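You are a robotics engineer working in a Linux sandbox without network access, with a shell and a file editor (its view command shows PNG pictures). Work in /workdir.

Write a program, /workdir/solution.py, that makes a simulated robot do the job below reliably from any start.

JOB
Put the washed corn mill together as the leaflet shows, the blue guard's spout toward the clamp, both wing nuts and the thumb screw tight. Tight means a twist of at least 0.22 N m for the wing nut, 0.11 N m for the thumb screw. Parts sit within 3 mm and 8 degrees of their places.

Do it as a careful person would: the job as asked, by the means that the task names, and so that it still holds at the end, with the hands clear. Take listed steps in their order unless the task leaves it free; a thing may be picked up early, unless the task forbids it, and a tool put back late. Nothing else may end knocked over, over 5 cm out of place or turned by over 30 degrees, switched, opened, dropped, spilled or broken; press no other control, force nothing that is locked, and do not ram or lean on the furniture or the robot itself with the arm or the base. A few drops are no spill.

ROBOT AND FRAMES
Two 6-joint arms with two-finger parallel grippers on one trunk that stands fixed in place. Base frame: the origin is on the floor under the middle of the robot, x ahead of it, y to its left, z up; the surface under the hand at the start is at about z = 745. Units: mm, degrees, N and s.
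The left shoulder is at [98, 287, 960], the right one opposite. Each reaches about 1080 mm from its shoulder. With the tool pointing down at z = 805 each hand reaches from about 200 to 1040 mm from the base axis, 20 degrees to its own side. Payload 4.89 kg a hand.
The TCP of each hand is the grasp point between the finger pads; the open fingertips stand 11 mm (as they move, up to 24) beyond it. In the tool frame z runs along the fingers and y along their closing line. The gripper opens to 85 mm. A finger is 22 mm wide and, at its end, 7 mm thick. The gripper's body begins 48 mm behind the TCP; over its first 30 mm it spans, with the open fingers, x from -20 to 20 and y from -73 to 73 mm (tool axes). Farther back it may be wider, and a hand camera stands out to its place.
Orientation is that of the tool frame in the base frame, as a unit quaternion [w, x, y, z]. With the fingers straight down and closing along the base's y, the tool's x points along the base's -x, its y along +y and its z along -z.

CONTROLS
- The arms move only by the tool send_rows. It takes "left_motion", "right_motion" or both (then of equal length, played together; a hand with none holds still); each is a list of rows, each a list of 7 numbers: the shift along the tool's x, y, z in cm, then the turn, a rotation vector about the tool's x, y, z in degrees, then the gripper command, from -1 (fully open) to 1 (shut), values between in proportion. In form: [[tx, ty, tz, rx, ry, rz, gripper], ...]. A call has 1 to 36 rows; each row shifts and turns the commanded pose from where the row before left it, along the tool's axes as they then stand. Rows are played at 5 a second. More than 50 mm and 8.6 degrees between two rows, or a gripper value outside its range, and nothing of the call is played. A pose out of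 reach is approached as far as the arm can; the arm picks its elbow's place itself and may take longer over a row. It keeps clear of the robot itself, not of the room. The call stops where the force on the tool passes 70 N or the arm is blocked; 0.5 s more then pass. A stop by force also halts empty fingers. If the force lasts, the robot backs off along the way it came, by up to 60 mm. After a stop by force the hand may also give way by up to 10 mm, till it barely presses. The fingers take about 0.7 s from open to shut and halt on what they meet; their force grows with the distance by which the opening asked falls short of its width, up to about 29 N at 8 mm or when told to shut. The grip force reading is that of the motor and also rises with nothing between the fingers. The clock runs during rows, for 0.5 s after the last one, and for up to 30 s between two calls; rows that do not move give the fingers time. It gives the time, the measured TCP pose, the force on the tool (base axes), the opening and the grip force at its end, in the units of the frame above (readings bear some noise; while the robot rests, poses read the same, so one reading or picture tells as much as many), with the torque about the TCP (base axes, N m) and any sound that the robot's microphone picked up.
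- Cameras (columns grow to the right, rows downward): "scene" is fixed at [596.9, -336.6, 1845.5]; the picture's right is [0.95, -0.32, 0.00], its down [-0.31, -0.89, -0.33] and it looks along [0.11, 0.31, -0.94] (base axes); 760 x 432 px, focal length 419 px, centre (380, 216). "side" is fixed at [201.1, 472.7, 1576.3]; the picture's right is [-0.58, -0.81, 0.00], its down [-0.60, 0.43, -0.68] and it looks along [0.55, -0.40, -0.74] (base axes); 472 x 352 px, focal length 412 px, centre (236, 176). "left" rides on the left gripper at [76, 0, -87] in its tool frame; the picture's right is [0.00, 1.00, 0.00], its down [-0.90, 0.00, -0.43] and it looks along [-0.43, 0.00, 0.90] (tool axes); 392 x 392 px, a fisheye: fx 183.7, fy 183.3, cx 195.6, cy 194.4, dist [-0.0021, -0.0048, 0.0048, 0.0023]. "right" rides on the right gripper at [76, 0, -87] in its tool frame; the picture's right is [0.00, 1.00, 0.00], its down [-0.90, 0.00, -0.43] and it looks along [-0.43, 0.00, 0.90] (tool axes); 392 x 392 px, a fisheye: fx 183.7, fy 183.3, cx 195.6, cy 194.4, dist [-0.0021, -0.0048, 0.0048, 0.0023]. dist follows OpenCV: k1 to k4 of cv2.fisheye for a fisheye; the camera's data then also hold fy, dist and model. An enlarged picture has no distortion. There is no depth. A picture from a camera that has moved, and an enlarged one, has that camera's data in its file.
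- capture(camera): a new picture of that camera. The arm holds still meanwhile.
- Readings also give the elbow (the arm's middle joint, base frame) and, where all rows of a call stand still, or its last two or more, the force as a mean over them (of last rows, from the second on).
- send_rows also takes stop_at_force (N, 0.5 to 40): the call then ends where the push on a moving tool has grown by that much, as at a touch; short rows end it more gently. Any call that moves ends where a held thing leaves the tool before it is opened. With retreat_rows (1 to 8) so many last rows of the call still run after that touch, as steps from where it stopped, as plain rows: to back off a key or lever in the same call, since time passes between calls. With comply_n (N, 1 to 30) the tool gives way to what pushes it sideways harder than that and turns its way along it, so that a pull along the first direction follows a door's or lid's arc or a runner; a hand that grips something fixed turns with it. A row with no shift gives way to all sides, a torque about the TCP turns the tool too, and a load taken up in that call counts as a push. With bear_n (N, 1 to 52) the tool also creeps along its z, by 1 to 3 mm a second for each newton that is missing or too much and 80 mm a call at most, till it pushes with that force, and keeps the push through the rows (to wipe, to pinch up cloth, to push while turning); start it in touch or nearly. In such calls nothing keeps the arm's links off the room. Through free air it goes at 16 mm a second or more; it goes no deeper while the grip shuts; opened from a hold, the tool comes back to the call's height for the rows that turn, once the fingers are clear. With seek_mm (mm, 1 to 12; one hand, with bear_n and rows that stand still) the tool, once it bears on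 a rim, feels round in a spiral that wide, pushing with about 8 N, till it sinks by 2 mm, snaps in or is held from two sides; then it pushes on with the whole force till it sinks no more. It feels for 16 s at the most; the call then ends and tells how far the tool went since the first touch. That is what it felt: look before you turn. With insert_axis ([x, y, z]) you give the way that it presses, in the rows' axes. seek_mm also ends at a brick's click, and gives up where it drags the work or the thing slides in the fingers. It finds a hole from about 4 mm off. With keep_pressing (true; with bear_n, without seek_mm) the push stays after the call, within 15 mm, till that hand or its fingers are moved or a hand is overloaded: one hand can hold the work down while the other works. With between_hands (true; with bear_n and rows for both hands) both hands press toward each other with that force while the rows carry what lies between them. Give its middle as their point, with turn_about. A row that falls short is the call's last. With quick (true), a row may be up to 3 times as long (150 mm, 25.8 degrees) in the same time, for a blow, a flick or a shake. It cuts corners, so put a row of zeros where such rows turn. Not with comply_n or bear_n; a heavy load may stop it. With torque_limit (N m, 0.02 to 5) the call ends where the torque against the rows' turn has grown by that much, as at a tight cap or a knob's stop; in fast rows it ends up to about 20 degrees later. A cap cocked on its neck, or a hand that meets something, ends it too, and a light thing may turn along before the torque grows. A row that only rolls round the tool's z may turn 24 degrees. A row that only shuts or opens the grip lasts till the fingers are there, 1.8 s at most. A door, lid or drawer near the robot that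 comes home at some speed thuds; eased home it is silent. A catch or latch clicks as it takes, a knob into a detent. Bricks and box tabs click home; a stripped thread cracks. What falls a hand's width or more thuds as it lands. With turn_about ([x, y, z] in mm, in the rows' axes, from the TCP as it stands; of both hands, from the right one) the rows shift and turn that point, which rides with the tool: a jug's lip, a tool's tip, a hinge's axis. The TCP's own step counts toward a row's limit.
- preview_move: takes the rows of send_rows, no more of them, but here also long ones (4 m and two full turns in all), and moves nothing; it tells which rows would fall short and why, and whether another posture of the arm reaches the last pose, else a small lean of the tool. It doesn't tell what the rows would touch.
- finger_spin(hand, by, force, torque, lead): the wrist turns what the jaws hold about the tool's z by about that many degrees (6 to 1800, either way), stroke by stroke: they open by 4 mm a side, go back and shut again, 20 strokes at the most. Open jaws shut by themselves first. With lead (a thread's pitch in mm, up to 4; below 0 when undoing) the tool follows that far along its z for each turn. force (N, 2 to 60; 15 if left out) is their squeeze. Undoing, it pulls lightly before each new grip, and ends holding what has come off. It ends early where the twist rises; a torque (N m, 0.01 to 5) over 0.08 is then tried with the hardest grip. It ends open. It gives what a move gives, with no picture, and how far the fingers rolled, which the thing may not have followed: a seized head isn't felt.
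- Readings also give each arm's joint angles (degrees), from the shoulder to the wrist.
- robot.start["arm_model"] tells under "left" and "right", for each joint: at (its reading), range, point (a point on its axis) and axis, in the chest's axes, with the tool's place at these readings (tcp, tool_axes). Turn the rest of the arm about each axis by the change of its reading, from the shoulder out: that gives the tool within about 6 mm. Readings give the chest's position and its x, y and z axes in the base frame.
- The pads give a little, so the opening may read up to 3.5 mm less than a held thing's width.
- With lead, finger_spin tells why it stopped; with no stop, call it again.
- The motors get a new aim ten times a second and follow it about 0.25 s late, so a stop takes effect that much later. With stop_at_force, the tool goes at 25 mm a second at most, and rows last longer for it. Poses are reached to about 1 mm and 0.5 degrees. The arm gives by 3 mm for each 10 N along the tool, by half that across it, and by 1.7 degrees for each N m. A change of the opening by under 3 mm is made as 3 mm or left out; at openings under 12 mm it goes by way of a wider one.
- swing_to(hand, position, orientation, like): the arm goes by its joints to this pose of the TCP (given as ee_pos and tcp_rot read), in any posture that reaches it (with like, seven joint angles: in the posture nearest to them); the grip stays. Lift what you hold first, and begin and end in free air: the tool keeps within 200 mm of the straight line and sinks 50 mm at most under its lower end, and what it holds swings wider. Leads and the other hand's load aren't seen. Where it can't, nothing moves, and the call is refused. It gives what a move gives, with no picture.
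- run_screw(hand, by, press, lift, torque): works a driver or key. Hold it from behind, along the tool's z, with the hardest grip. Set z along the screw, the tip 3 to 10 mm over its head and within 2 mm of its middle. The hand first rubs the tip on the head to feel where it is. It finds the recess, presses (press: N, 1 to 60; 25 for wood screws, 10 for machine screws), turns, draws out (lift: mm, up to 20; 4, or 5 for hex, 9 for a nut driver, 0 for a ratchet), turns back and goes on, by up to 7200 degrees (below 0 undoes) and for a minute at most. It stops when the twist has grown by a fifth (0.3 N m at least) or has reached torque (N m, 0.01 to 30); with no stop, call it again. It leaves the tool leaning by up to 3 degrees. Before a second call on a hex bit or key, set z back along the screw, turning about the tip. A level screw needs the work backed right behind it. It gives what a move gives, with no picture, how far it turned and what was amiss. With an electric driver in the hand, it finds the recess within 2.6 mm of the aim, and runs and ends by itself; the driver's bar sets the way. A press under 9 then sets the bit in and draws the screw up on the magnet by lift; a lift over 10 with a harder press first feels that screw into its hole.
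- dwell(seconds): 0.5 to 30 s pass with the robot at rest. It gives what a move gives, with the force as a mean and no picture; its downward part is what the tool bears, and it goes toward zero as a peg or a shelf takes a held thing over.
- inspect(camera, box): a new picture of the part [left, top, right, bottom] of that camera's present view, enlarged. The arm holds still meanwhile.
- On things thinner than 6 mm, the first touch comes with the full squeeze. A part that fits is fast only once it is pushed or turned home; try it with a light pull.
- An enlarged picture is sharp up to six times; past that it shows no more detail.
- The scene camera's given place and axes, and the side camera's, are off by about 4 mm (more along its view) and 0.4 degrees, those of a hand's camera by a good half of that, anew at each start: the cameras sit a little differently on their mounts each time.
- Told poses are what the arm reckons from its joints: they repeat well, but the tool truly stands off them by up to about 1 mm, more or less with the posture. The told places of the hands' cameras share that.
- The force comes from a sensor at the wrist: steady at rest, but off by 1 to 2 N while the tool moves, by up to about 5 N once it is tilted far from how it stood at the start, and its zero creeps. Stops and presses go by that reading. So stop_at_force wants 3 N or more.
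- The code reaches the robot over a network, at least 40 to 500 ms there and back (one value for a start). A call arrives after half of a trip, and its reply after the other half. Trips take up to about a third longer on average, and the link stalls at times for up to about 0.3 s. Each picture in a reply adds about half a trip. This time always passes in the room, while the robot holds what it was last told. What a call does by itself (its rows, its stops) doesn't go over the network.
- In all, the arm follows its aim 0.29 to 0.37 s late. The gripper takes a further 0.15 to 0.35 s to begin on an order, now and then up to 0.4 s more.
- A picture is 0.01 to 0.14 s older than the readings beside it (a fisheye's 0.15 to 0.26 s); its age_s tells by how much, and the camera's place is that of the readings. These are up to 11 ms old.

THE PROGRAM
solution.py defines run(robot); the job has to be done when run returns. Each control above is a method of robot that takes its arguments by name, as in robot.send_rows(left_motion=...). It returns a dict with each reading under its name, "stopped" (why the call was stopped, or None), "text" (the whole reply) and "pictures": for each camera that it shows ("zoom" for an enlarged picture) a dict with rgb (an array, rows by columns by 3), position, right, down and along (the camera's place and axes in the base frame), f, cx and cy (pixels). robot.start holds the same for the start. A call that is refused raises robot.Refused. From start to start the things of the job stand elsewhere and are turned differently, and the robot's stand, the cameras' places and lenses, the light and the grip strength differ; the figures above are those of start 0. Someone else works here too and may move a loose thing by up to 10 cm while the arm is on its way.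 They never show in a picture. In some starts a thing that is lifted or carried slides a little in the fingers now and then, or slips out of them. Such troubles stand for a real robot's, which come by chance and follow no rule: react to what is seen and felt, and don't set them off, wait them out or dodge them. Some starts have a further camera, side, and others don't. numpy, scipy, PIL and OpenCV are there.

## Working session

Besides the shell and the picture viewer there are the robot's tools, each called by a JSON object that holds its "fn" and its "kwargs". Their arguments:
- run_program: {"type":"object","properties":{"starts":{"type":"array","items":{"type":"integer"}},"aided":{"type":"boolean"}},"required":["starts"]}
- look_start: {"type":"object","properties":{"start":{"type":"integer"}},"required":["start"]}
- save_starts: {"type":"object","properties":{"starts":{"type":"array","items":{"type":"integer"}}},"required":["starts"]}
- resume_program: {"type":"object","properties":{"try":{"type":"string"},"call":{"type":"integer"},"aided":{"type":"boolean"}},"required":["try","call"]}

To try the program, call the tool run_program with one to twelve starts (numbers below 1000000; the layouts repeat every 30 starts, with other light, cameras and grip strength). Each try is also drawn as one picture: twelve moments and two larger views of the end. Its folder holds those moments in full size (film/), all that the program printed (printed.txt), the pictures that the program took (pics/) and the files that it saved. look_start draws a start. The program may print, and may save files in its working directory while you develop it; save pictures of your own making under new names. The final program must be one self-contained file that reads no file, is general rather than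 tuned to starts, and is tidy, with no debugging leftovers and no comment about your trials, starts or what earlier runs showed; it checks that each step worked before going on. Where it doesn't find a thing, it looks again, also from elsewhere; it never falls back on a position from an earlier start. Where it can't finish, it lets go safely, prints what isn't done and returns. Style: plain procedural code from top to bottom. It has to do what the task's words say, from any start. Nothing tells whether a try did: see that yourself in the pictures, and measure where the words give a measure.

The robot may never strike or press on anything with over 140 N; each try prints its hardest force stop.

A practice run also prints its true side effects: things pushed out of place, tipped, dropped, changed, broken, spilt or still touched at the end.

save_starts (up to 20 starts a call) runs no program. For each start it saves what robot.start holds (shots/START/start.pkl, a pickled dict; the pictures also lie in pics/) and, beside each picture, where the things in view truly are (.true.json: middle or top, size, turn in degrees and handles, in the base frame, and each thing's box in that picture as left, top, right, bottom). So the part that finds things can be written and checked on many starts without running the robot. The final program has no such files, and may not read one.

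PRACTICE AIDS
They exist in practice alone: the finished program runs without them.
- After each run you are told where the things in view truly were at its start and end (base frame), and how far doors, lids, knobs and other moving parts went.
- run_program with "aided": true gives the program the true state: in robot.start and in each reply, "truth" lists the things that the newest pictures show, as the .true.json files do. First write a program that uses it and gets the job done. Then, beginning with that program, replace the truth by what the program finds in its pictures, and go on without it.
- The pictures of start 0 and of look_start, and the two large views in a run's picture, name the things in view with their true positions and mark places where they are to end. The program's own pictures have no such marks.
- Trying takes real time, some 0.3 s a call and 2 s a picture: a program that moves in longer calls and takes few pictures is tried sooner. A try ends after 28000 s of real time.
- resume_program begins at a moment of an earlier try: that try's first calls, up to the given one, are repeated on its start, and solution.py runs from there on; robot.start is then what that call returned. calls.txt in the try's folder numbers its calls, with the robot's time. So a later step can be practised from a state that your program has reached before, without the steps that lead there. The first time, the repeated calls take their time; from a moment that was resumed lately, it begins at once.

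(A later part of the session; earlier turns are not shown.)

{"fn": "run_program", "kwargs": {"starts": [2,4,5,6,7]}}

```text
start 2: the program ran to its end; ended at 367 s after 159 calls; force stops 0; side effects: mill auger is still touched; picture: runs/037_start2/film.png
truly, at the start (base frame, mm): mill body middle [864.0, -167.0, 826.0], turned 177.0 degrees; auger middle [718.0, -208.0, 768.0], turned -17.0 degrees; ring burr middle [861.0, 235.0, 758.0], turned 134.0 degrees; hub burr middle [670.0, 320.0, 763.0], turned 173.0 degrees; meal guard middle [851.0, 74.0, 765.0], turned 12.0 degrees; thrust ring middle [868.0, -509.0, 757.0], turned 39.0 degrees; mill spring middle [784.0, -501.0, 761.0], turned 20.0 degrees; thrust cup middle [1005.0, -394.0, 751.0], turned 129.0 degrees; mill yoke middle [959.0, 258.0, 779.0], turned -18.0 degrees; spacer sleeve middle [668.0, 249.0, 769.0], turned -159.0 degrees; fibre washer middle [705.0, 180.0, 766.0], turned -90.0 degrees; spacer sleeve middle [796.0, 349.0, 760.0], turned -11.0 degrees; fibre washer middle [705.0, 120.0, 766.0], turned -90.0 degrees; mill hopper middle [730.0, -329.0, 796.0], turned 90.0 degrees; wing nut middle [743.0, 234.0, 764.0], turned 16.0 degrees; wing nut middle [816.0, 164.0, 764.0], turned 178.0 degrees
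truly, at the end (base frame, mm): mill body middle [815.0, -76.0, 826.0], turned 150.0 degrees; auger middle [739.0, -161.0, 785.0], turned -23.0 degrees; ring burr middle [861.0, 235.0, 758.0], turned 134.0 degrees; hub burr middle [670.0, 320.0, 763.0], turned 173.0 degrees; meal guard middle [851.0, 74.0, 765.0], turned 12.0 degrees; thrust ring middle [868.0, -509.0, 757.0], turned 39.0 degrees; mill spring middle [784.0, -501.0, 761.0], turned 20.0 degrees; thrust cup middle [1005.0, -394.0, 751.0], turned 129.0 degrees; mill yoke middle [959.0, 258.0, 779.0], turned -18.0 degrees; spacer sleeve middle [668.0, 249.0, 769.0], turned -159.0 degrees; fibre washer middle [705.0, 180.0, 766.0], turned -90.0 degrees; spacer sleeve middle [796.0, 349.0, 760.0], turned -11.0 degrees; fibre washer middle [705.0, 120.0, 766.0], turned -90.0 degrees; mill hopper middle [730.0, -329.0, 796.0], turned 90.0 degrees; wing nut middle [743.0, 234.0, 764.0], turned 16.0 degrees; wing nut middle [816.0, 164.0, 764.0], turned 178.0 degrees
STOPPED RuntimeError('no hold was found on the auger')
fitted 0 picks [1, 0, 0, 2, 0, 0, 0, 0, 0, 0, 0, 0, 0, 0, 0, 0, 0] t 312.2 calls 159 cpu 244 wall 626 in calls {'send_rows': 96, 'inspect': 67, 'capture': 1}

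start 4: the program ran to its end; ended at 1601 s after 813 calls; force stops 0; side effects: none; picture: runs/037_start4/film.png
truly, at the start (base frame, mm): mill body middle [880.0, -82.0, 826.0], turned 12.0 degrees; auger middle [871.0, -240.0, 769.0], turned 88.0 degrees; ring burr middle [789.0, 320.0, 758.0], turned 93.0 degrees; hub burr middle [835.0, 210.0, 763.0], turned -90.0 degrees; meal guard middle [876.0, 90.0, 765.0], turned 2.0 degrees; thrust ring middle [882.0, -471.0, 757.0], turned -157.0 degrees; mill spring middle [868.0, -397.0, 761.0], turned 52.0 degrees; thrust cup middle [1055.0, -355.0, 751.0], turned 3.0 degrees; mill yoke middle [980.0, 220.0, 779.0], turned 0.0 degrees; spacer sleeve middle [692.0, 339.0, 753.0], turned 87.0 degrees; fibre washer middle [755.0, 180.0, 766.0], turned -90.0 degrees; spacer sleeve middle [923.0, 349.0, 760.0], turned -13.0 degrees; fibre washer middle [755.0, 120.0, 766.0], turned -90.0 degrees; mill hopper middle [780.0, -329.0, 796.0], turned 90.0 degrees; wing nut middle [944.0, 280.0, 764.0], turned 82.0 degrees; wing nut middle [923.0, 174.0, 764.0], turned 176.0 degrees
truly, at the end (base frame, mm): mill body middle [811.0, -44.0, 826.0], turned 134.0 degrees; auger middle [779.0, -10.0, 824.0], turned 37.0 degrees; ring burr middle [777.0, -10.0, 843.0], turned 72.0 degrees; hub burr middle [779.0, -10.0, 857.0], turned -145.0 degrees; meal guard middle [785.0, -17.0, 850.0], turned 134.0 degrees; thrust ring middle [779.0, -10.0, 870.0], turned -142.0 degrees; mill spring middle [778.0, -10.0, 880.0], turned 85.0 degrees; thrust cup middle [778.0, -10.0, 893.0], turned 85.0 degrees; mill yoke middle [778.0, -10.0, 894.0], turned -46.0 degrees; spacer sleeve middle [721.0, -64.0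, 854.0], turned 131.0 degrees; fibre washer middle [722.0, -64.0, 881.0], turned -100.0 degrees; spacer sleeve middle [834.0, 44.0, 854.0], turned -42.0 degrees; fibre washer middle [834.0, 45.0, 881.0], turned -84.0 degrees; mill hopper middle [721.0, 48.0, 807.0], turned -94.0 degrees; wing nut middle [834.0, 44.0, 893.0], turned -38.0 degrees; wing nut middle [722.0, -64.0, 893.0], turned 128.0 degrees
fitted 16 picks [1, 1, 1, 2, 1, 1, 1, 1, 1, 1, 1, 1, 1, 1, 1, 1, 1] t 1601.1 calls 813 cpu 311 wall 1724 in calls {'send_rows': 1084, 'inspect': 126, 'capture': 1}

start 5: the program ran to its end; ended at 1534 s after 831 calls; force stops 0; side effects: none; picture: runs/037_start5/film.png
truly, at the start (base frame, mm): mill body middle [757.0, -101.0, 826.0], turned 57.0 degrees; auger middle [975.0, -378.0, 812.0], turned 90.0 degrees; ring burr middle [678.0, 316.0, 758.0], turned -155.0 degrees; hub burr middle [770.0, 282.0, 763.0], turned 119.0 degrees; meal guard middle [795.0, 115.0, 765.0], turned 180.0 degrees; thrust ring middle [785.0, -476.0, 757.0], turned 121.0 degrees; mill spring middle [917.0, -504.0, 761.0], turned -36.0 degrees; thrust cup middle [939.0, -243.0, 760.0], turned 30.0 degrees; mill yoke middle [955.0, 235.0, 779.0], turned 32.0 degrees; spacer sleeve middle [639.0, 235.0, 753.0], turned 90.0 degrees; fibre washer middle [705.0, 180.0, 766.0], turned -90.0 degrees; spacer sleeve middle [849.0, 223.0, 769.0], turned -87.0 degrees; fibre washer middle [705.0, 120.0, 766.0], turned -90.0 degrees; mill hopper middle [730.0, -329.0, 796.0], turned 90.0 degrees; wing nut middle [852.0, 303.0, 764.0], turned -67.0 degrees; wing nut middle [882.0, 105.0, 764.0], turned 45.0 degrees
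truly, at the end (base frame, mm): mill body middle [751.0, -93.0, 826.0], turned 120.0 degrees; auger middle [727.0, -51.0, 824.0], turned 104.0 degrees; ring burr middle [728.0, -51.0, 843.0], turned 180.0 degrees; hub burr middle [728.0, -51.0, 857.0], turned 106.0 degrees; meal guard middle [733.0, -60.0, 850.0], turned 120.0 degrees; thrust ring middle [728.0, -51.0, 870.0], turned 98.0 degrees; mill spring middle [727.0, -52.0, 880.0], turned 53.0 degrees; thrust cup middle [727.0, -51.0, 893.0], turned 13.0 degrees; mill yoke middle [727.0, -51.0, 894.0], turned -60.0 degrees; spacer sleeve middle [659.0, -90.0, 854.0], turned 57.0 degrees; fibre washer middle [660.0, -91.0, 881.0], turned -112.0 degrees; spacer sleeve middle [795.0, -13.0, 854.0], turned -97.0 degrees; fibre washer middle [795.0, -13.0, 881.0], turned -96.0 degrees; mill hopper middle [687.0, 19.0, 807.0], turned 13.0 degrees; wing nut middle [795.0, -12.0, 893.0], turned -53.0 degrees; wing nut middle [660.0, -90.0, 893.0], turned -55.0 degrees
   call 585 STOPPED stopped in row 10 (left hand): the held thing left the tool; the commanded pose is now the measured one
fitted 16 picks [1, 1, 1, 1, 1, 1, 1, 1, 1, 2, 1, 1, 1, 1, 1, 1, 1] t 1533.5 calls 831 cpu 261 wall 1549 in calls {'send_rows': 992, 'inspect': 118, 'capture': 1}

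start 6: the program ran to its end; ended at 916 s after 422 calls; force stops 0; side effects: none; picture: runs/037_start6/film.png
truly, at the start (base frame, mm): mill body middle [865.0, -52.0, 826.0], turned -90.0 degrees; auger middle [1016.0, -344.0, 768.0], turned 148.0 degrees; ring burr middle [842.0, 322.0, 758.0], turned -30.0 degrees; hub burr middle [746.0, 344.0, 763.0], turned -175.0 degrees; meal guard middle [840.0, 149.0, 765.0], turned -104.0 degrees; thrust ring middle [782.0, -435.0, 757.0], turned -147.0 degrees; mill spring middle [873.0, -416.0, 761.0], turned -177.0 degrees; thrust cup middle [800.0, -239.0, 760.0], turned -103.0 degrees; mill yoke middle [980.0, 220.0, 779.0], turned 0.0 degrees; spacer sleeve middle [779.0, 273.0, 769.0], turned 8.0 degrees; fibre washer middle [755.0, 180.0, 766.0], turned -90.0 degrees; spacer sleeve middle [719.0, -72.0, 769.0], turned 57.0 degrees; fibre washer middle [755.0, 120.0, 766.0], turned -90.0 degrees; mill hopper middle [780.0, -329.0, 796.0], turned 90.0 degrees; wing nut middle [919.0, 232.0, 764.0], turned 79.0 degrees; wing nut middle [1054.0, 201.0, 755.0], turned -163.0 degrees
truly, at the end (base frame, mm): mill body middle [823.0, 13.0, 826.0], turned 179.0 degrees; auger middle [729.0, -34.0, 801.0], turned -136.0 degrees; ring burr middle [842.0, 322.0, 758.0], turned -30.0 degrees; hub burr middle [746.0, 344.0, 763.0], turned -175.0 degrees; meal guard middle [840.0, 149.0, 765.0], turned -104.0 degrees; thrust ring middle [782.0, -435.0, 757.0], turned -148.0 degrees; mill spring middle [873.0, -416.0, 761.0], turned -177.0 degrees; thrust cup middle [800.0, -239.0, 760.0], turned -103.0 degrees; mill yoke middle [980.0, 220.0, 779.0], turned 0.0 degrees; spacer sleeve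 middle [779.0, 273.0, 769.0], turned 8.0 degrees; fibre washer middle [755.0, 180.0, 766.0], turned -90.0 degrees; spacer sleeve middle [719.0, -72.0, 769.0], turned 57.0 degrees; fibre washer middle [755.0, 120.0, 766.0], turned -90.0 degrees; mill hopper middle [780.0, -329.0, 796.0], turned 90.0 degrees; wing nut middle [919.0, 232.0, 764.0], turned 79.0 degrees; wing nut middle [1054.0, 201.0, 755.0], turned -163.0 degrees
STOPPED RuntimeError('the auger could not be found')
fitted 0 picks [1, 0, 0, 5, 0, 0, 0, 0, 0, 0, 0, 0, 0, 0, 0, 0, 0] t 916.2 calls 422 cpu 308 wall 989 in calls {'send_rows': 373, 'inspect': 88, 'capture': 1}

start 7: the program ran to its end; ended at 1350 s after 706 calls; force stops 0; side effects: none; picture: runs/037_start7/film.png
truly, at the start (base frame, mm): mill body middle [786.0, -20.0, 826.0], turned 133.0 degrees; auger middle [691.0, -310.0, 768.0], turned -141.0 degrees; ring burr middle [785.0, 400.0, 758.0], turned -90.0 degrees; hub burr middle [785.0, 310.0, 763.0], turned -90.0 degrees; meal guard middle [830.0, 185.0, 765.0], turned 81.0 degrees; thrust ring middle [821.0, -414.0, 757.0], turned -106.0 degrees; mill spring middle [836.0, -312.0, 761.0], turned -74.0 degrees; thrust cup middle [1034.0, -293.0, 751.0], turned -175.0 degrees; mill yoke middle [968.0, 354.0, 777.0], turned 106.0 degrees; spacer sleeve middle [668.0, 338.0, 769.0], turned 168.0 degrees; fibre washer middle [705.0, 280.0, 766.0], turned -90.0 degrees; spacer sleeve middle [676.0, 391.0, 769.0], turned -83.0 degrees; fibre washer middle [705.0, 220.0, 766.0], turned -90.0 degrees; mill hopper middle [730.0, -229.0, 796.0], turned 90.0 degrees; wing nut middle [895.0, 450.0, 759.0], turned -88.0 degrees; wing nut middle [867.0, 265.0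, 764.0], turned 28.0 degrees
truly, at the end (base frame, mm): mill body middle [786.0, -20.0, 826.0], turned 133.0 degrees; auger middle [753.0, 14.0, 824.0], turned -30.0 degrees; ring burr middle [753.0, 15.0, 843.0], turned -107.0 degrees; hub burr middle [753.0, 14.0, 857.0], turned -124.0 degrees; meal guard middle [760.0, 8.0, 850.0], turned 135.0 degrees; thrust ring middle [753.0, 13.0, 870.0], turned -54.0 degrees; mill spring middle [754.0, 13.0, 880.0], turned -40.0 degrees; thrust cup middle [753.0, 15.0, 893.0], turned -153.0 degrees; mill yoke middle [753.0, 14.0, 894.0], turned 134.0 degrees; spacer sleeve middle [810.0, 69.0, 854.0], turned 128.0 degrees; fibre washer middle [697.0, -38.0, 881.0], turned -116.0 degrees; spacer sleeve middle [696.0, -39.0, 854.0], turned -130.0 degrees; fibre washer middle [810.0, 68.0, 881.0], turned -62.0 degrees; mill hopper middle [730.0, -230.0, 796.0], turned 90.0 degrees; wing nut middle [810.0, 68.0, 893.0], turned 79.0 degrees; wing nut middle [697.0, -39.0, 893.0], turned -37.0 degrees
   call 343 STOPPED stopped in row 5 (left hand): the held thing left the tool; the commanded pose is now the measured one
STOPPED RuntimeError('no hold was found on the thumb screw')
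fitted 14 picks [0, 0, 1, 1, 1, 1, 1, 0, 1, 1, 1, 1, 2, 1, 1, 1, 1] t 1349.9 calls 706 cpu 267 wall 1404 in calls {'send_rows': 794, 'inspect': 130, 'capture': 1}
```

```bash
cd /workdir; cut -c1-220 runs/037_start2/log.txt; echo ------; cut -c1-220 runs/037_start6/log.txt
```

```text
  33.7 overview bench [818.64 -93.46 754.  ] yaw -0.1 tilt 0.0 leaflet [218.27  52.67  -9.  ] yaw 2.9 tilt 0.0
 158.9 mount   left [-0.59  1.52 -2.13] [0.21 0.28 0.09] [ 816.86 -163.15  753.96] [0.74 0.73 0.7  0.69] 0.651147360055556
 189.6 mount   right [0.67 2.03 3.23] [ 0.18 -0.12  0.05] [ 816.44 -162.75  753.79] [0.76 0.74 0.83 0.72] 0.6372974003434769
 189.6 scanned bench [815.53 -89.62 753.87] yaw -0.0 tilt 0.0 leaflet [216.84  51.6   -3.05] yaw 3.7 tilt 0.0
body 99/0 | hoppe 99/91 | yoke 99/0 | auger 99/90 | guard 99/0 | hub b 99/0 | ring  99/0 | thumb 99/104 | wing  99/0 | wing  99/0 | cup 99/176 | sleev 99/0 | sleev 99/0 | thrus 99/176 | sprin 99/0 | washe 99/0 | washe 99
CHECKPOINT survey call 104 t 221.1
 221.1 plan    body right pick [ 872.12 -166.13  818.8 ] yaw 176.7 tilt 179.8 place [819.03 -77.63 818.61] yaw 150.0 tilt 180.0 wide 48 48 cost 3.9
 227.9 centre  body  moved [-0.04 -0.46 -0.  ] [0. 0. 0.] share 0.65 1 snap 1
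   233.5 shut off [ 0.68 -0.06 -0.31] want 26.0 [871.4, -166.6, 819.1] F [-3.2, -1.7, 1.0] M [-0.03, 0.06, -0.02] open 26.9 | 
 233.5 held    [0.25 0.51 0.  ] [-0.3   0.02 -0.4 ] shown [ 0.1  -0.19 -0.44] [0.31 0.08 0.1 ] 0.57
 249.7 locate  body [773.31 -51.08 752.46] yaw 150.1 tilt 0.0 moved [ 1.46 -1.15 -4.14] [-0.4 -0.2 -0.1] share 0.64 2 snap 3
CHECKPOINT 00 call 122 t 252.1
 259.6 locate  auger [ 737.65 -143.96  768.23] yaw -17.3 tilt 90.0 moved [-0.31 -0.39  0.44] [ -52.5 -168.4   -0.1] share 0.63 2 snap 5
 259.6 plan    auger right pick [ 706.69 -243.2   782.94] yaw -107.3 tilt 165.0 place [760.54 -44.13 867.33] yaw -29.7 tilt 105.0 wide 20 35 cost 8.3
 270.3 centre  auger  moved [-0.75 -0.96 -0.53] [0. 0. 0.] share 0.11 1 snap 7
 281.8 locate  auger [ 742.87 -140.06  768.84] yaw 157.2 tilt 90.4 moved [-0.9   6.13  0.17] [ 60.9 166.2   0.4] share 0.13 2 snap 8
 298.2 locate  auger [765.83 -96.61 768.55] yaw -23.1 tilt 90.2 moved [-0.38  0.17  0.24] [-0.7 -1.4 -0.3] share 0.59 2 snap 10
 298.2 plan    auger right pick [ 721.68 -200.59  781.13] yaw -113.0 tilt 134.8 place [768.4  -39.51 876.3 ] yaw -67.5 tilt 135.0 wide 35 35 cost 7.1
 305.0 centre  auger  moved [0.31 0.51 0.85] [0. 0. 0.] share 0.56 1 snap 12
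   310.3 shut off [0.29 0.26 0.1 ] want 13.0 [721.7, -200.1, 781.7] F [2.1, -1.0, 0.4] M [0.11, 0.24, 0.21] open 16.8 | 
 310.3 held    [-0.44  0.19  0.  ] [ 0.63  0.01 -0.77] shown [ 2.04 -0.19 -2.31] [ 0.34 -0.38 -0.2 ] 0.56
 312.2 slid    [16.2   0.46 10.15] [ 3.5  37.13 -6.52] 0.24 True
 312.2 plan    auger right pick [ 721.4 -199.6  811.9] yaw -113.3 tilt 135.0 place [695.49  27.12 780.96] yaw -150.1 tilt 135.0 wide 85 35 cost 25.4
 312.2 slid    [10.74  0.58 19.8 ] [ 3.33 40.29 -8.47] 0.27 True
 312.2 plan    auger right pick [ 721.4 -199.6  811.9] yaw -113.3 tilt 135.0 place [695.49  27.12 780.96] yaw -150.1 tilt 135.0 wide 85 35 cost 25.4
 312.2 slid    [33.55 -0.05  5.53] [ 0.28 63.08 -1.07] 0.17 True
 312.2 plan    auger right pick [ 721.4 -199.6  811.9] yaw -113.3 tilt 135.0 place [695.49  27.12 780.96] yaw -150.1 tilt 135.0 wide 85 35 cost 25.4
 312.2 slid    [33.73  0.06  4.34] [ 0.04 61.66 -1.68] 0.16 True
 312.2 plan    auger right pick [ 721.4 -199.6  811.9] yaw -113.3 tilt 135.0 place [695.49  27.12 780.96] yaw -150.1 tilt 135.0 wide 85 35 cost 25.4
 312.2 slid    [16.09  0.99 10.22] [ 2.52 37.38 -5.96] 0.23 True
 312.2 plan    auger right pick [ 721.4 -199.6  811.9] yaw -113.3 tilt 135.0 place [695.49  27.12 780.96] yaw -150.1 tilt 135.0 wide 85 35 cost 25.4
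 312.2 slid    [15.57  0.91 11.25] [ 2.7  37.48 -6.14] 0.24 True
 312.2 plan    auger right pick [ 721.4 -199.6  811.9] yaw -113.3 tilt 135.0 place [695.49  27.12 780.96] yaw -150.1 tilt 135.0 wide 85 35 cost 25.4
 312.2 slid    [16.54  0.83  9.48] [-0.28 37.03  0.09] 0.21 True
 312.2 plan    auger right pick [ 721.4 -199.6  811.9] yaw -113.3 tilt 135.0 place [695.49  27.12 780.96] yaw -150.1 tilt 135.0 wide 85 35 cost 25.4
 312.2 slid    [14.82  0.27 17.99] [ 1.13 44.89 -3.45] 0.20 True
 312.2 plan    auger right pick [ 721.4 -199.6  811.9] yaw -113.3 tilt 135.0 place [695.49  27.12 780.96] yaw -150.1 tilt 135.0 wide 85 35 cost 25.4
 312.2 slid    [15.71  1.9  14.03] [ 1.49 41.07 -8.47] 0.22 True
 312.2 plan    auger right pick [ 721.4 -199.6  811.9] yaw -113.3 tilt 135.0 place [695.49  27.12 780.96] yaw -150.1 tilt 135.0 wide 85 35 cost 25.4
STOPPED RuntimeError('no hold was found on the auger')
 312.2 plan    auger right pick [ 721.4 -199.6  811.9] yaw -113.3 tilt 135.0 place [695.49  27.12 780.96] yaw -150.1 tilt 135.0 wide 85 35 cost 12.2
------
  33.1 overview bench [869.03 -89.74 754.  ] yaw -0.3 tilt 0.0 leaflet [219.62  30.57  -9.  ] yaw 10.0 tilt 0.0
 155.4 mount   left [ 0.07 -0.42  0.16] [0.41 0.04 0.09] [866.24 -98.9  754.35] [0.73 0.78 0.73 0.69] 0.6237679983143948
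 182.2 mount   right [ 0.36  2.05 -2.81] [0.16 0.22 0.05] [ 864.71 -100.41  753.69] [0.72 0.71 0.75 0.72] 0.6310880692572288
 182.2 scanned bench [865.07 -89.53 754.02] yaw -0.1 tilt 0.0 leaflet [211.72  33.75  -3.14] yaw 7.6 tilt 0.0
body 99/0 | hoppe 99/91 | yoke 99/0 | auger 99/89 | guard 99/0 | hub b 99/19 | ring  99/0 | thumb 99/105 | wing  99/0 | wing  99/0 | cup 99/0 | sleev 99/0 | sleev 99/0 | thrus 99/0 | sprin 99/0 | washe 99/0 | washe 99/0
CHECKPOINT survey call 104 t 213.7
 213.7 plan    body right pick [864.74 -44.49 818.82] yaw -89.9 tilt 179.9 place [831.26  10.54 818.76] yaw 179.9 tilt 180.0 wide 48 48 cost 4.8
 219.8 centre  body  moved [ 0.13 -0.06 -0.01] [0. 0. 0.] share 0.61 1 snap 1
   225.2 shut off [ 1.45  0.18 -0.29] want 26.0 [864.7, -46.0, 819.1] F [0.7, -4.1, 0.4] M [-0.04, 0.21, 0.05] open 26.1 | 
 225.2 held    [-0.54 -0.09  0.  ] [0.3 0.  0.2] shown [-0.04 -0.11 -0.73] [ 0.  -0.5  0.1] 0.53
 241.3 locate  body [775.31  10.58 753.95] yaw -179.3 tilt 0.0 moved [-0.13  0.44 -2.46] [ 0.  -0.3  0.5] share 0.66 2 snap 3
CHECKPOINT 00 call 122 t 243.7
 265.6 locate  auger [ 980.22 -401.4   768.27] yaw 148.2 tilt 89.9 moved [-0.14 -0.27  0.05] [-2.2 -2.8 -0.1] share 0.58 2 snap 5
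 265.6 plan    auger right pick [1026.55 -318.06  785.51] yaw 62.1 tilt 158.8 place [ 860.07 -281.26  785.78] yaw 94.0 tilt 158.9 wide 35 35 cost 27.9
 286.3 centre  auger  moved [ 0.26  0.2  -0.04] [0. 0. 0.] share 0.61 1 snap 7
   291.2 shut off [0.18 0.37 0.01] want 13.0 [1027.2, -317.9, 785.6] F [-0.3, 0.3, 0.7] M [-0.04, 0.05, -0.02] open 16.5 | 
 291.2 held    [-0.3   0.03 -0.  ] [-1.21  0.01 -0.74] shown [-0.22  0.03  0.3 ] [0. 0. 0.] 0.47
 292.9 slid    [ 0.96  0.35 -3.51] [-0.02 -8.88  0.01] 0.44 True
 292.9 plan    auger right pick [1027.3 -318.2  815.4] yaw 62.1 tilt 159.0 place [ 752.07 -172.07  787.17] yaw -120.4 tilt 156.1 wide 85 35 cost 24.4
 334.8 locate  auger [788.65 -84.59 770.12] yaw -29.4 tilt 90.1 moved [-9.72  6.56 -0.85] [ -7.3 -12.2   0.5] share 0.66 2 snap 10
 334.8 plan    auger left pick [ 725.75 -172.78  782.43] yaw 94.5 tilt 121.6 place [759.71  19.33 871.94] yaw 150.7 tilt 135.0 wide 33 33 cost 7.6
 341.4 centre  auger  moved [-0.14  0.46 -0.04] [0. 0. 0.] share 0.67 1 snap 12
   346.4 shut off [-1.28  0.08  0.33] want 11.4 [726.0, -173.3, 781.6] F [3.8, 1.5, 5.8] M [-0.37, 0.49, -0.01] open 11.9 | 
 346.4 held    [ 0.52  0.28 -0.  ] [-0.22  0.01  0.76] shown [ 0.09  0.02 -0.18] [ 0.49 -0.39  0.37] 0.69
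 348.2 plan    auger left pick [ 726.  -172.4  810.1] yaw 94.3 tilt 121.9 place [ 842.93 -149.77  785.1 ] yaw 0.7 tilt 135.0 wide 85 33 cost 12.3
 371.7 locate  body [775.86  12.38 754.3 ] yaw -179.6 tilt 0.0 moved [0.55 1.56 0.35] [ 0.   0.  -0.3] share 0.67 2 snap 14
 387.3 locate  auger [ 951.47 -136.35  767.87] yaw -87.4 tilt 90.1 moved [-0.77 10.34 -2.45] [-48.8  -0.5   2.4] share 0.59 2 snap 16
 387.3 plan    auger right pick [ 841.44 -146.26  785.09] yaw 174.3 tilt 146.7 place [764.12  25.44 874.44] yaw -48.1 tilt 120.0 wide 35 26 cost 7.9
 395.1 centre  auger  moved [ 0.15 -0.44  0.05] [0. 0. 0.] share 0.64 1 snap 18
   400.2 shut off [ 0.94 -0.56  1.84] want 13.0 [841.7, -146.7, 783.0] F [-0.9, 0.1, 1.2] M [0.06, -0.06, -0.01] open 16.5 | 
 400.2 held    [-0.31  0.52 -0.  ] [ 0.08  0.01 -0.88] shown [ 1.06  0.03 -1.06] [-0.82  0.68  0.45] 0.55
 401.9 slid    [10.28 -1.48 -9.5 ] [17.01  4.73 -8.08] 0.43 True
 401.9 plan    auger right pick [ 841.6 -146.8  812.3] yaw 174.6 tilt 147.1 place [ 854.42 -149.3   778.69] yaw -178.4 tilt 145.4 wide 85 35 cost 24.3
 430.6 locate  auger [ 954.5  -133.37  768.92] yaw -88.3 tilt 90.2 moved [ 2.95 11.42 -5.36] [-1.1  0.2  3.9] share 0.31 2 snap 21
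 430.6 plan    auger left pick [ 841.86 -142.4   781.35] yaw 178.1 tilt 134.5 place [782.24  23.63 877.23] yaw -119.6 tilt 135.0 wide 33 33 cost 5.9
 438.4 centre  auger  moved [ 0.67 -0.19  0.96] [0. 0. 0.] share 0.37 1 snap 23
   443.5 shut off [0.67 0.08 0.78] want 11.4 [842.6, -142.4, 781.3] F [0.6, 2.6, 5.8] M [-0.3, 0.31, -0.13] open 12.5 | 
 443.5 held    [1.71 0.44 0.  ] [ 8.29 -0.02 -9.58] shown [ 2.09  0.16 -2.32] [ 2.46 -0.15 -2.52] 0.41
 445.2 slid    [31.29 -0.11  7.07] [-2.19 65.93 15.22] 0.20 True
 445.2 plan    auger left pick [ 842.4 -142.2  808.7] yaw 178.2 tilt 134.8 place [ 840.29 -149.29  781.83] yaw 179.1 tilt 134.9 wide 85 33 cost 26.2
 471.3 locate  auger [ 953.04 -136.46  770.17] yaw 90.7 tilt 91.4 moved [ 1.81 11.27 -3.93] [-109.6   -2.2   -0.7] share 0.32 2 snap 26
 471.3 plan    auger left pick [ 846.99 -143.52  782.86] yaw 166.7 tilt 131.7 place [776.47  28.12 870.15] yaw -92.2 tilt 135.0 wide 35 35 cost 8.5
 480.6 centre  auger  moved [ 0.73 -0.05  1.1 ] [0. 0. 0.] share 0.33 1 snap 28
   485.4 shut off [-0.13  0.23 -0.15] want 13.0 [847.7, -143.4, 784.2] F [1.9, 3.4, 2.9] M [-0.38, 0.42, -0.11] open 11.9 | 
 485.4 held    [ 0.69  0.62 -0.  ] [ 5.72  0.06 -6.3 ] shown [-0.52 -0.35  1.61] [ 3.07 -0.76 -2.78] 0.32
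 487.4 slid    [-2.54  0.02  7.73] [0.02 3.2  0.02] 0.34 True
 493.7 slid    [  9.22  -0.31 -15.82] [ 0.01 -1.12  0.02] 0.32 True
 496.7 centre  body  moved [-0.05  1.44 -0.17] [ 0.   0.  -1.4] share 0.65 1 snap 32
   504.5 probe 0 height 77.7 [782.3, 26.9, 930.3] F [-0.9, 0.4, 1.9] M [0.26, 0.15, -0.13] open 11.9 | 
 505.9 slid    [ 1.4  -0.67 -6.32] [ 0.02 -1.03  0.03] 0.35 True
   511.5 probe 1 height 82.9 [781.8, 25.2, 929.8] F [-0.1, 0.1, 1.7] M [0.21, -0.05, 0.03] open 11.9 | 
   517.9 probe 2 height 82.8 [779.5, 22.1, 929.7] F [0.4, -1.1, 1.0] M [0.33, 0.03, -0.06] open 11.9 | 
   524.2 probe 3 height 82.8 [781.8, 27.2, 929.7] F [1.8, -0.6, 0.7] M [0.19, 0.1, -0.12] open 11.9 | 
   530.8 probe 4 height 81.6 [778.7, 21.8, 928.5] F [0.2, -1.0, 0.2] M [0.28, 0.06, -0.1] open 11.9 | 
 531.8 slid    [2.02 1.48 9.96] [  9.17  39.37 -21.58] 0.49 True
   540.4 probe 5 height 80.6 [772.1, 10.3, 939.4] F [-1.0, 0.7, -2.6] M [-0.07, -0.17, 0.02] open 11.9 | 
   547.3 probe 6 height 80.4 [774.2, 9.0, 939.2] F [-0.6, 1.0, -2.0] M [-0.09, -0.09, 0.0] open 11.9 | 
   554.4 probe 7 height 78.8 [775.6, 14.8, 937.7] F [-0.6, -0.1, -2.1] M [0.06, -0.11, 0.01] open 11.9 | 
   570.8 probe 8 height 11.7 [771.5, 4.6, 870.5] F [-0.9, 0.4, -0.5] M [0.03, -0.25, 0.01] open 11.9 | 
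 580.8 mill    [-0.4   0.83  0.  ] [ 0.  0. -1.] 1656 0.57
 580.8 check   auger  off [57.05 40.96 40.5 ] yaw -30.0 tilt 40.9 share 0.17 2 snap 35
 606.5 locate  auger [716.82 -37.72 750.93] yaw -99.8 tilt 6.1 moved [-2.63  3.2  -1.91] [ -10.7   -7.6 -111.3] share 0.22 2 snap 37
STOPPED RuntimeError('the auger could not be found')
```

```bash
cd /workdir && cat tools/lg.sh tools/pick.py; tools/lg.sh 037_start7 14 | cut -c1-220; head -8 runs/037_start7/log.txt | cut -c1-300
```

```text
#!/bin/bash
# lg.sh RUN from to
sed -n "/CHECKPOINT $2/,/CHECKPOINT ${3:-zz}/p" /workdir/runs/$1*/log.txt | sed 's/  */ /g; s/\[ /[/g; s/ \]/]/g; s/the commanded pose is now the measured one//' | cut -c1-210
import sys,glob
from PIL import Image
d=glob.glob('/workdir/runs/%s*'%sys.argv[1])[0];ks=[int(a) for a in sys.argv[2:]];n=320;cols=min(4,len(ks))
M=Image.new('RGB',(n*cols,n*((len(ks)+cols-1)//cols)))
for i,k in enumerate(ks): M.paste(Image.open(d+'/snap%03d.jpg'%k).resize((n,n),Image.LANCZOS),(i%cols*n,i//cols*n))
M.save('/workdir/tmp/a.png')
CHECKPOINT 14 call 664 t 1276.3
1287.7 locate thumb screw [852.81 -418.8 766.98] yaw 99.9 tilt 103.8 moved [0.08 0.15 -0.44] [-3.9 1.9 0.] share 0.62 2 snap 112
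1287.7 plan thumb screw None
1294.8 locate thumb screw [852.72 -418.84 766.81] yaw 100.0 tilt 103.2 moved [-0.04 0.05 0.08] [0.5 -0.5 0.1] share 0.50 2 snap 114
1294.8 plan thumb screw None
1301.1 locate thumb screw [852.89 -418.69 767.27] yaw 100.0 tilt 103.6 moved [0.13 0.13 0.3] [-0.1 0.4 0.] share 0.63 2 snap 116
1301.1 plan thumb screw None
1306.8 locate thumb screw [852.97 -418.95 767.12] yaw 99.9 tilt 103.7 moved [0.1 -0.38 -0.2] [-0.7 0. -0.2] share 0.62 2 snap 118
1306.8 plan thumb screw None
1313.2 locate thumb screw [853.06 -418.99 766.74] yaw 100.3 tilt 103.6 moved [0.06 0.18 -0.32] [0.6 -0.1 0.4] share 0.60 2 snap 120
1313.2 plan thumb screw None
1320.5 locate thumb screw [852.66 -418.86 767.38] yaw 100.1 tilt 103.7 moved [-0.4 0.06 0.58] [0. 0.2 -0.2] share 0.60 2 snap 122
1320.5 plan thumb screw None
1327.1 locate thumb screw [852.78 -419.09 766.59] yaw 100.1 tilt 103.6 moved [0.14 -0.24 -0.73] [-0.1 -0.1 0.] share 0.63 2 snap 124
1327.1 plan thumb screw None
1333.5 locate thumb screw [852.82 -419. 766.91] yaw 100.0 tilt 103.6 moved [0.04 0.07 0.32] [0.1 0. -0.1] share 0.63 2 snap 126
1333.5 plan thumb screw None
1340.0 locate thumb screw [852.97 -418.87 767.14] yaw 99.9 tilt 104.0 moved [0.12 0.06 0.06] [-0.3 0.4 -0.1] share 0.56 2 snap 128
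1340.0 plan thumb screw None
1345.8 locate thumb screw [852.77 -419.17 767.4] yaw 99.9 tilt 103.8 moved [-0.18 -0.29 0.34] [0. -0.2 0.] share 0.62 2 snap 130
1345.8 plan thumb screw None
STOPPED RuntimeError('no hold was found on the thumb screw')
  34.6 overview bench [815.09   9.99 754.  ] yaw 0.1 tilt 0.0 leaflet [185.15 -19.43  -9.  ] yaw -0.3 tilt 0.0
 160.5 mount   left [ 2.28 -0.6   1.83] [ 0.03  0.05 -0.15] [752.87  14.25 754.05] [0.75 0.69 0.73 0.79] 0.6007945388239907
 188.5 mount   right [-0.14 -0.68 -1.65] [ 0.31  0.1  -0.23] [753.37  14.26 753.77] [0.75 0.72 0.73 0.72] 0.5269816958453349
 188.5 scanned bench [814.8    9.84 753.91] yaw 0.0 tilt 0.0 leaflet [178.4  -17.69  -3.76] yaw -0.9 tilt 0.0
body 99/0 | hoppe 99/91 | yoke 99/4 | auger 99/90 | guard 99/0 | hub b 99/0 | ring  99/0 | thumb 99/101 | wing  99/0 | wing  99/44 | cup 99/0 | sleev 99/0 | sleev 99/0 | thrus 99/0 | sprin 99/0 | washe 99/0 | washe 99/0
CHECKPOINT survey call 104 t 220.0
CHECKPOINT 00 call 104 t 220.0
 241.8 locate  auger [ 732.66 -362.99  768.99] yaw -141.0 tilt 90.2 moved [ 0.6  -1.04  0.03] [ 20.3 -25.9  -0.2] share 0.61 2 snap 1
```

```bash
cd /workdir && ./py tools/pick.py 037_start2 5 6 7 10 11 12 13 14 && cp tmp/a.png tmp/b.png && ./py tools/pick.py 037_start6 5 7 8 9 12 13 16 18 19 20 21 22 && cp tmp/a.png tmp/c.png && ./py tools/pick.py 037_start7 112 113 114 115
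```

```text
(no output)
```

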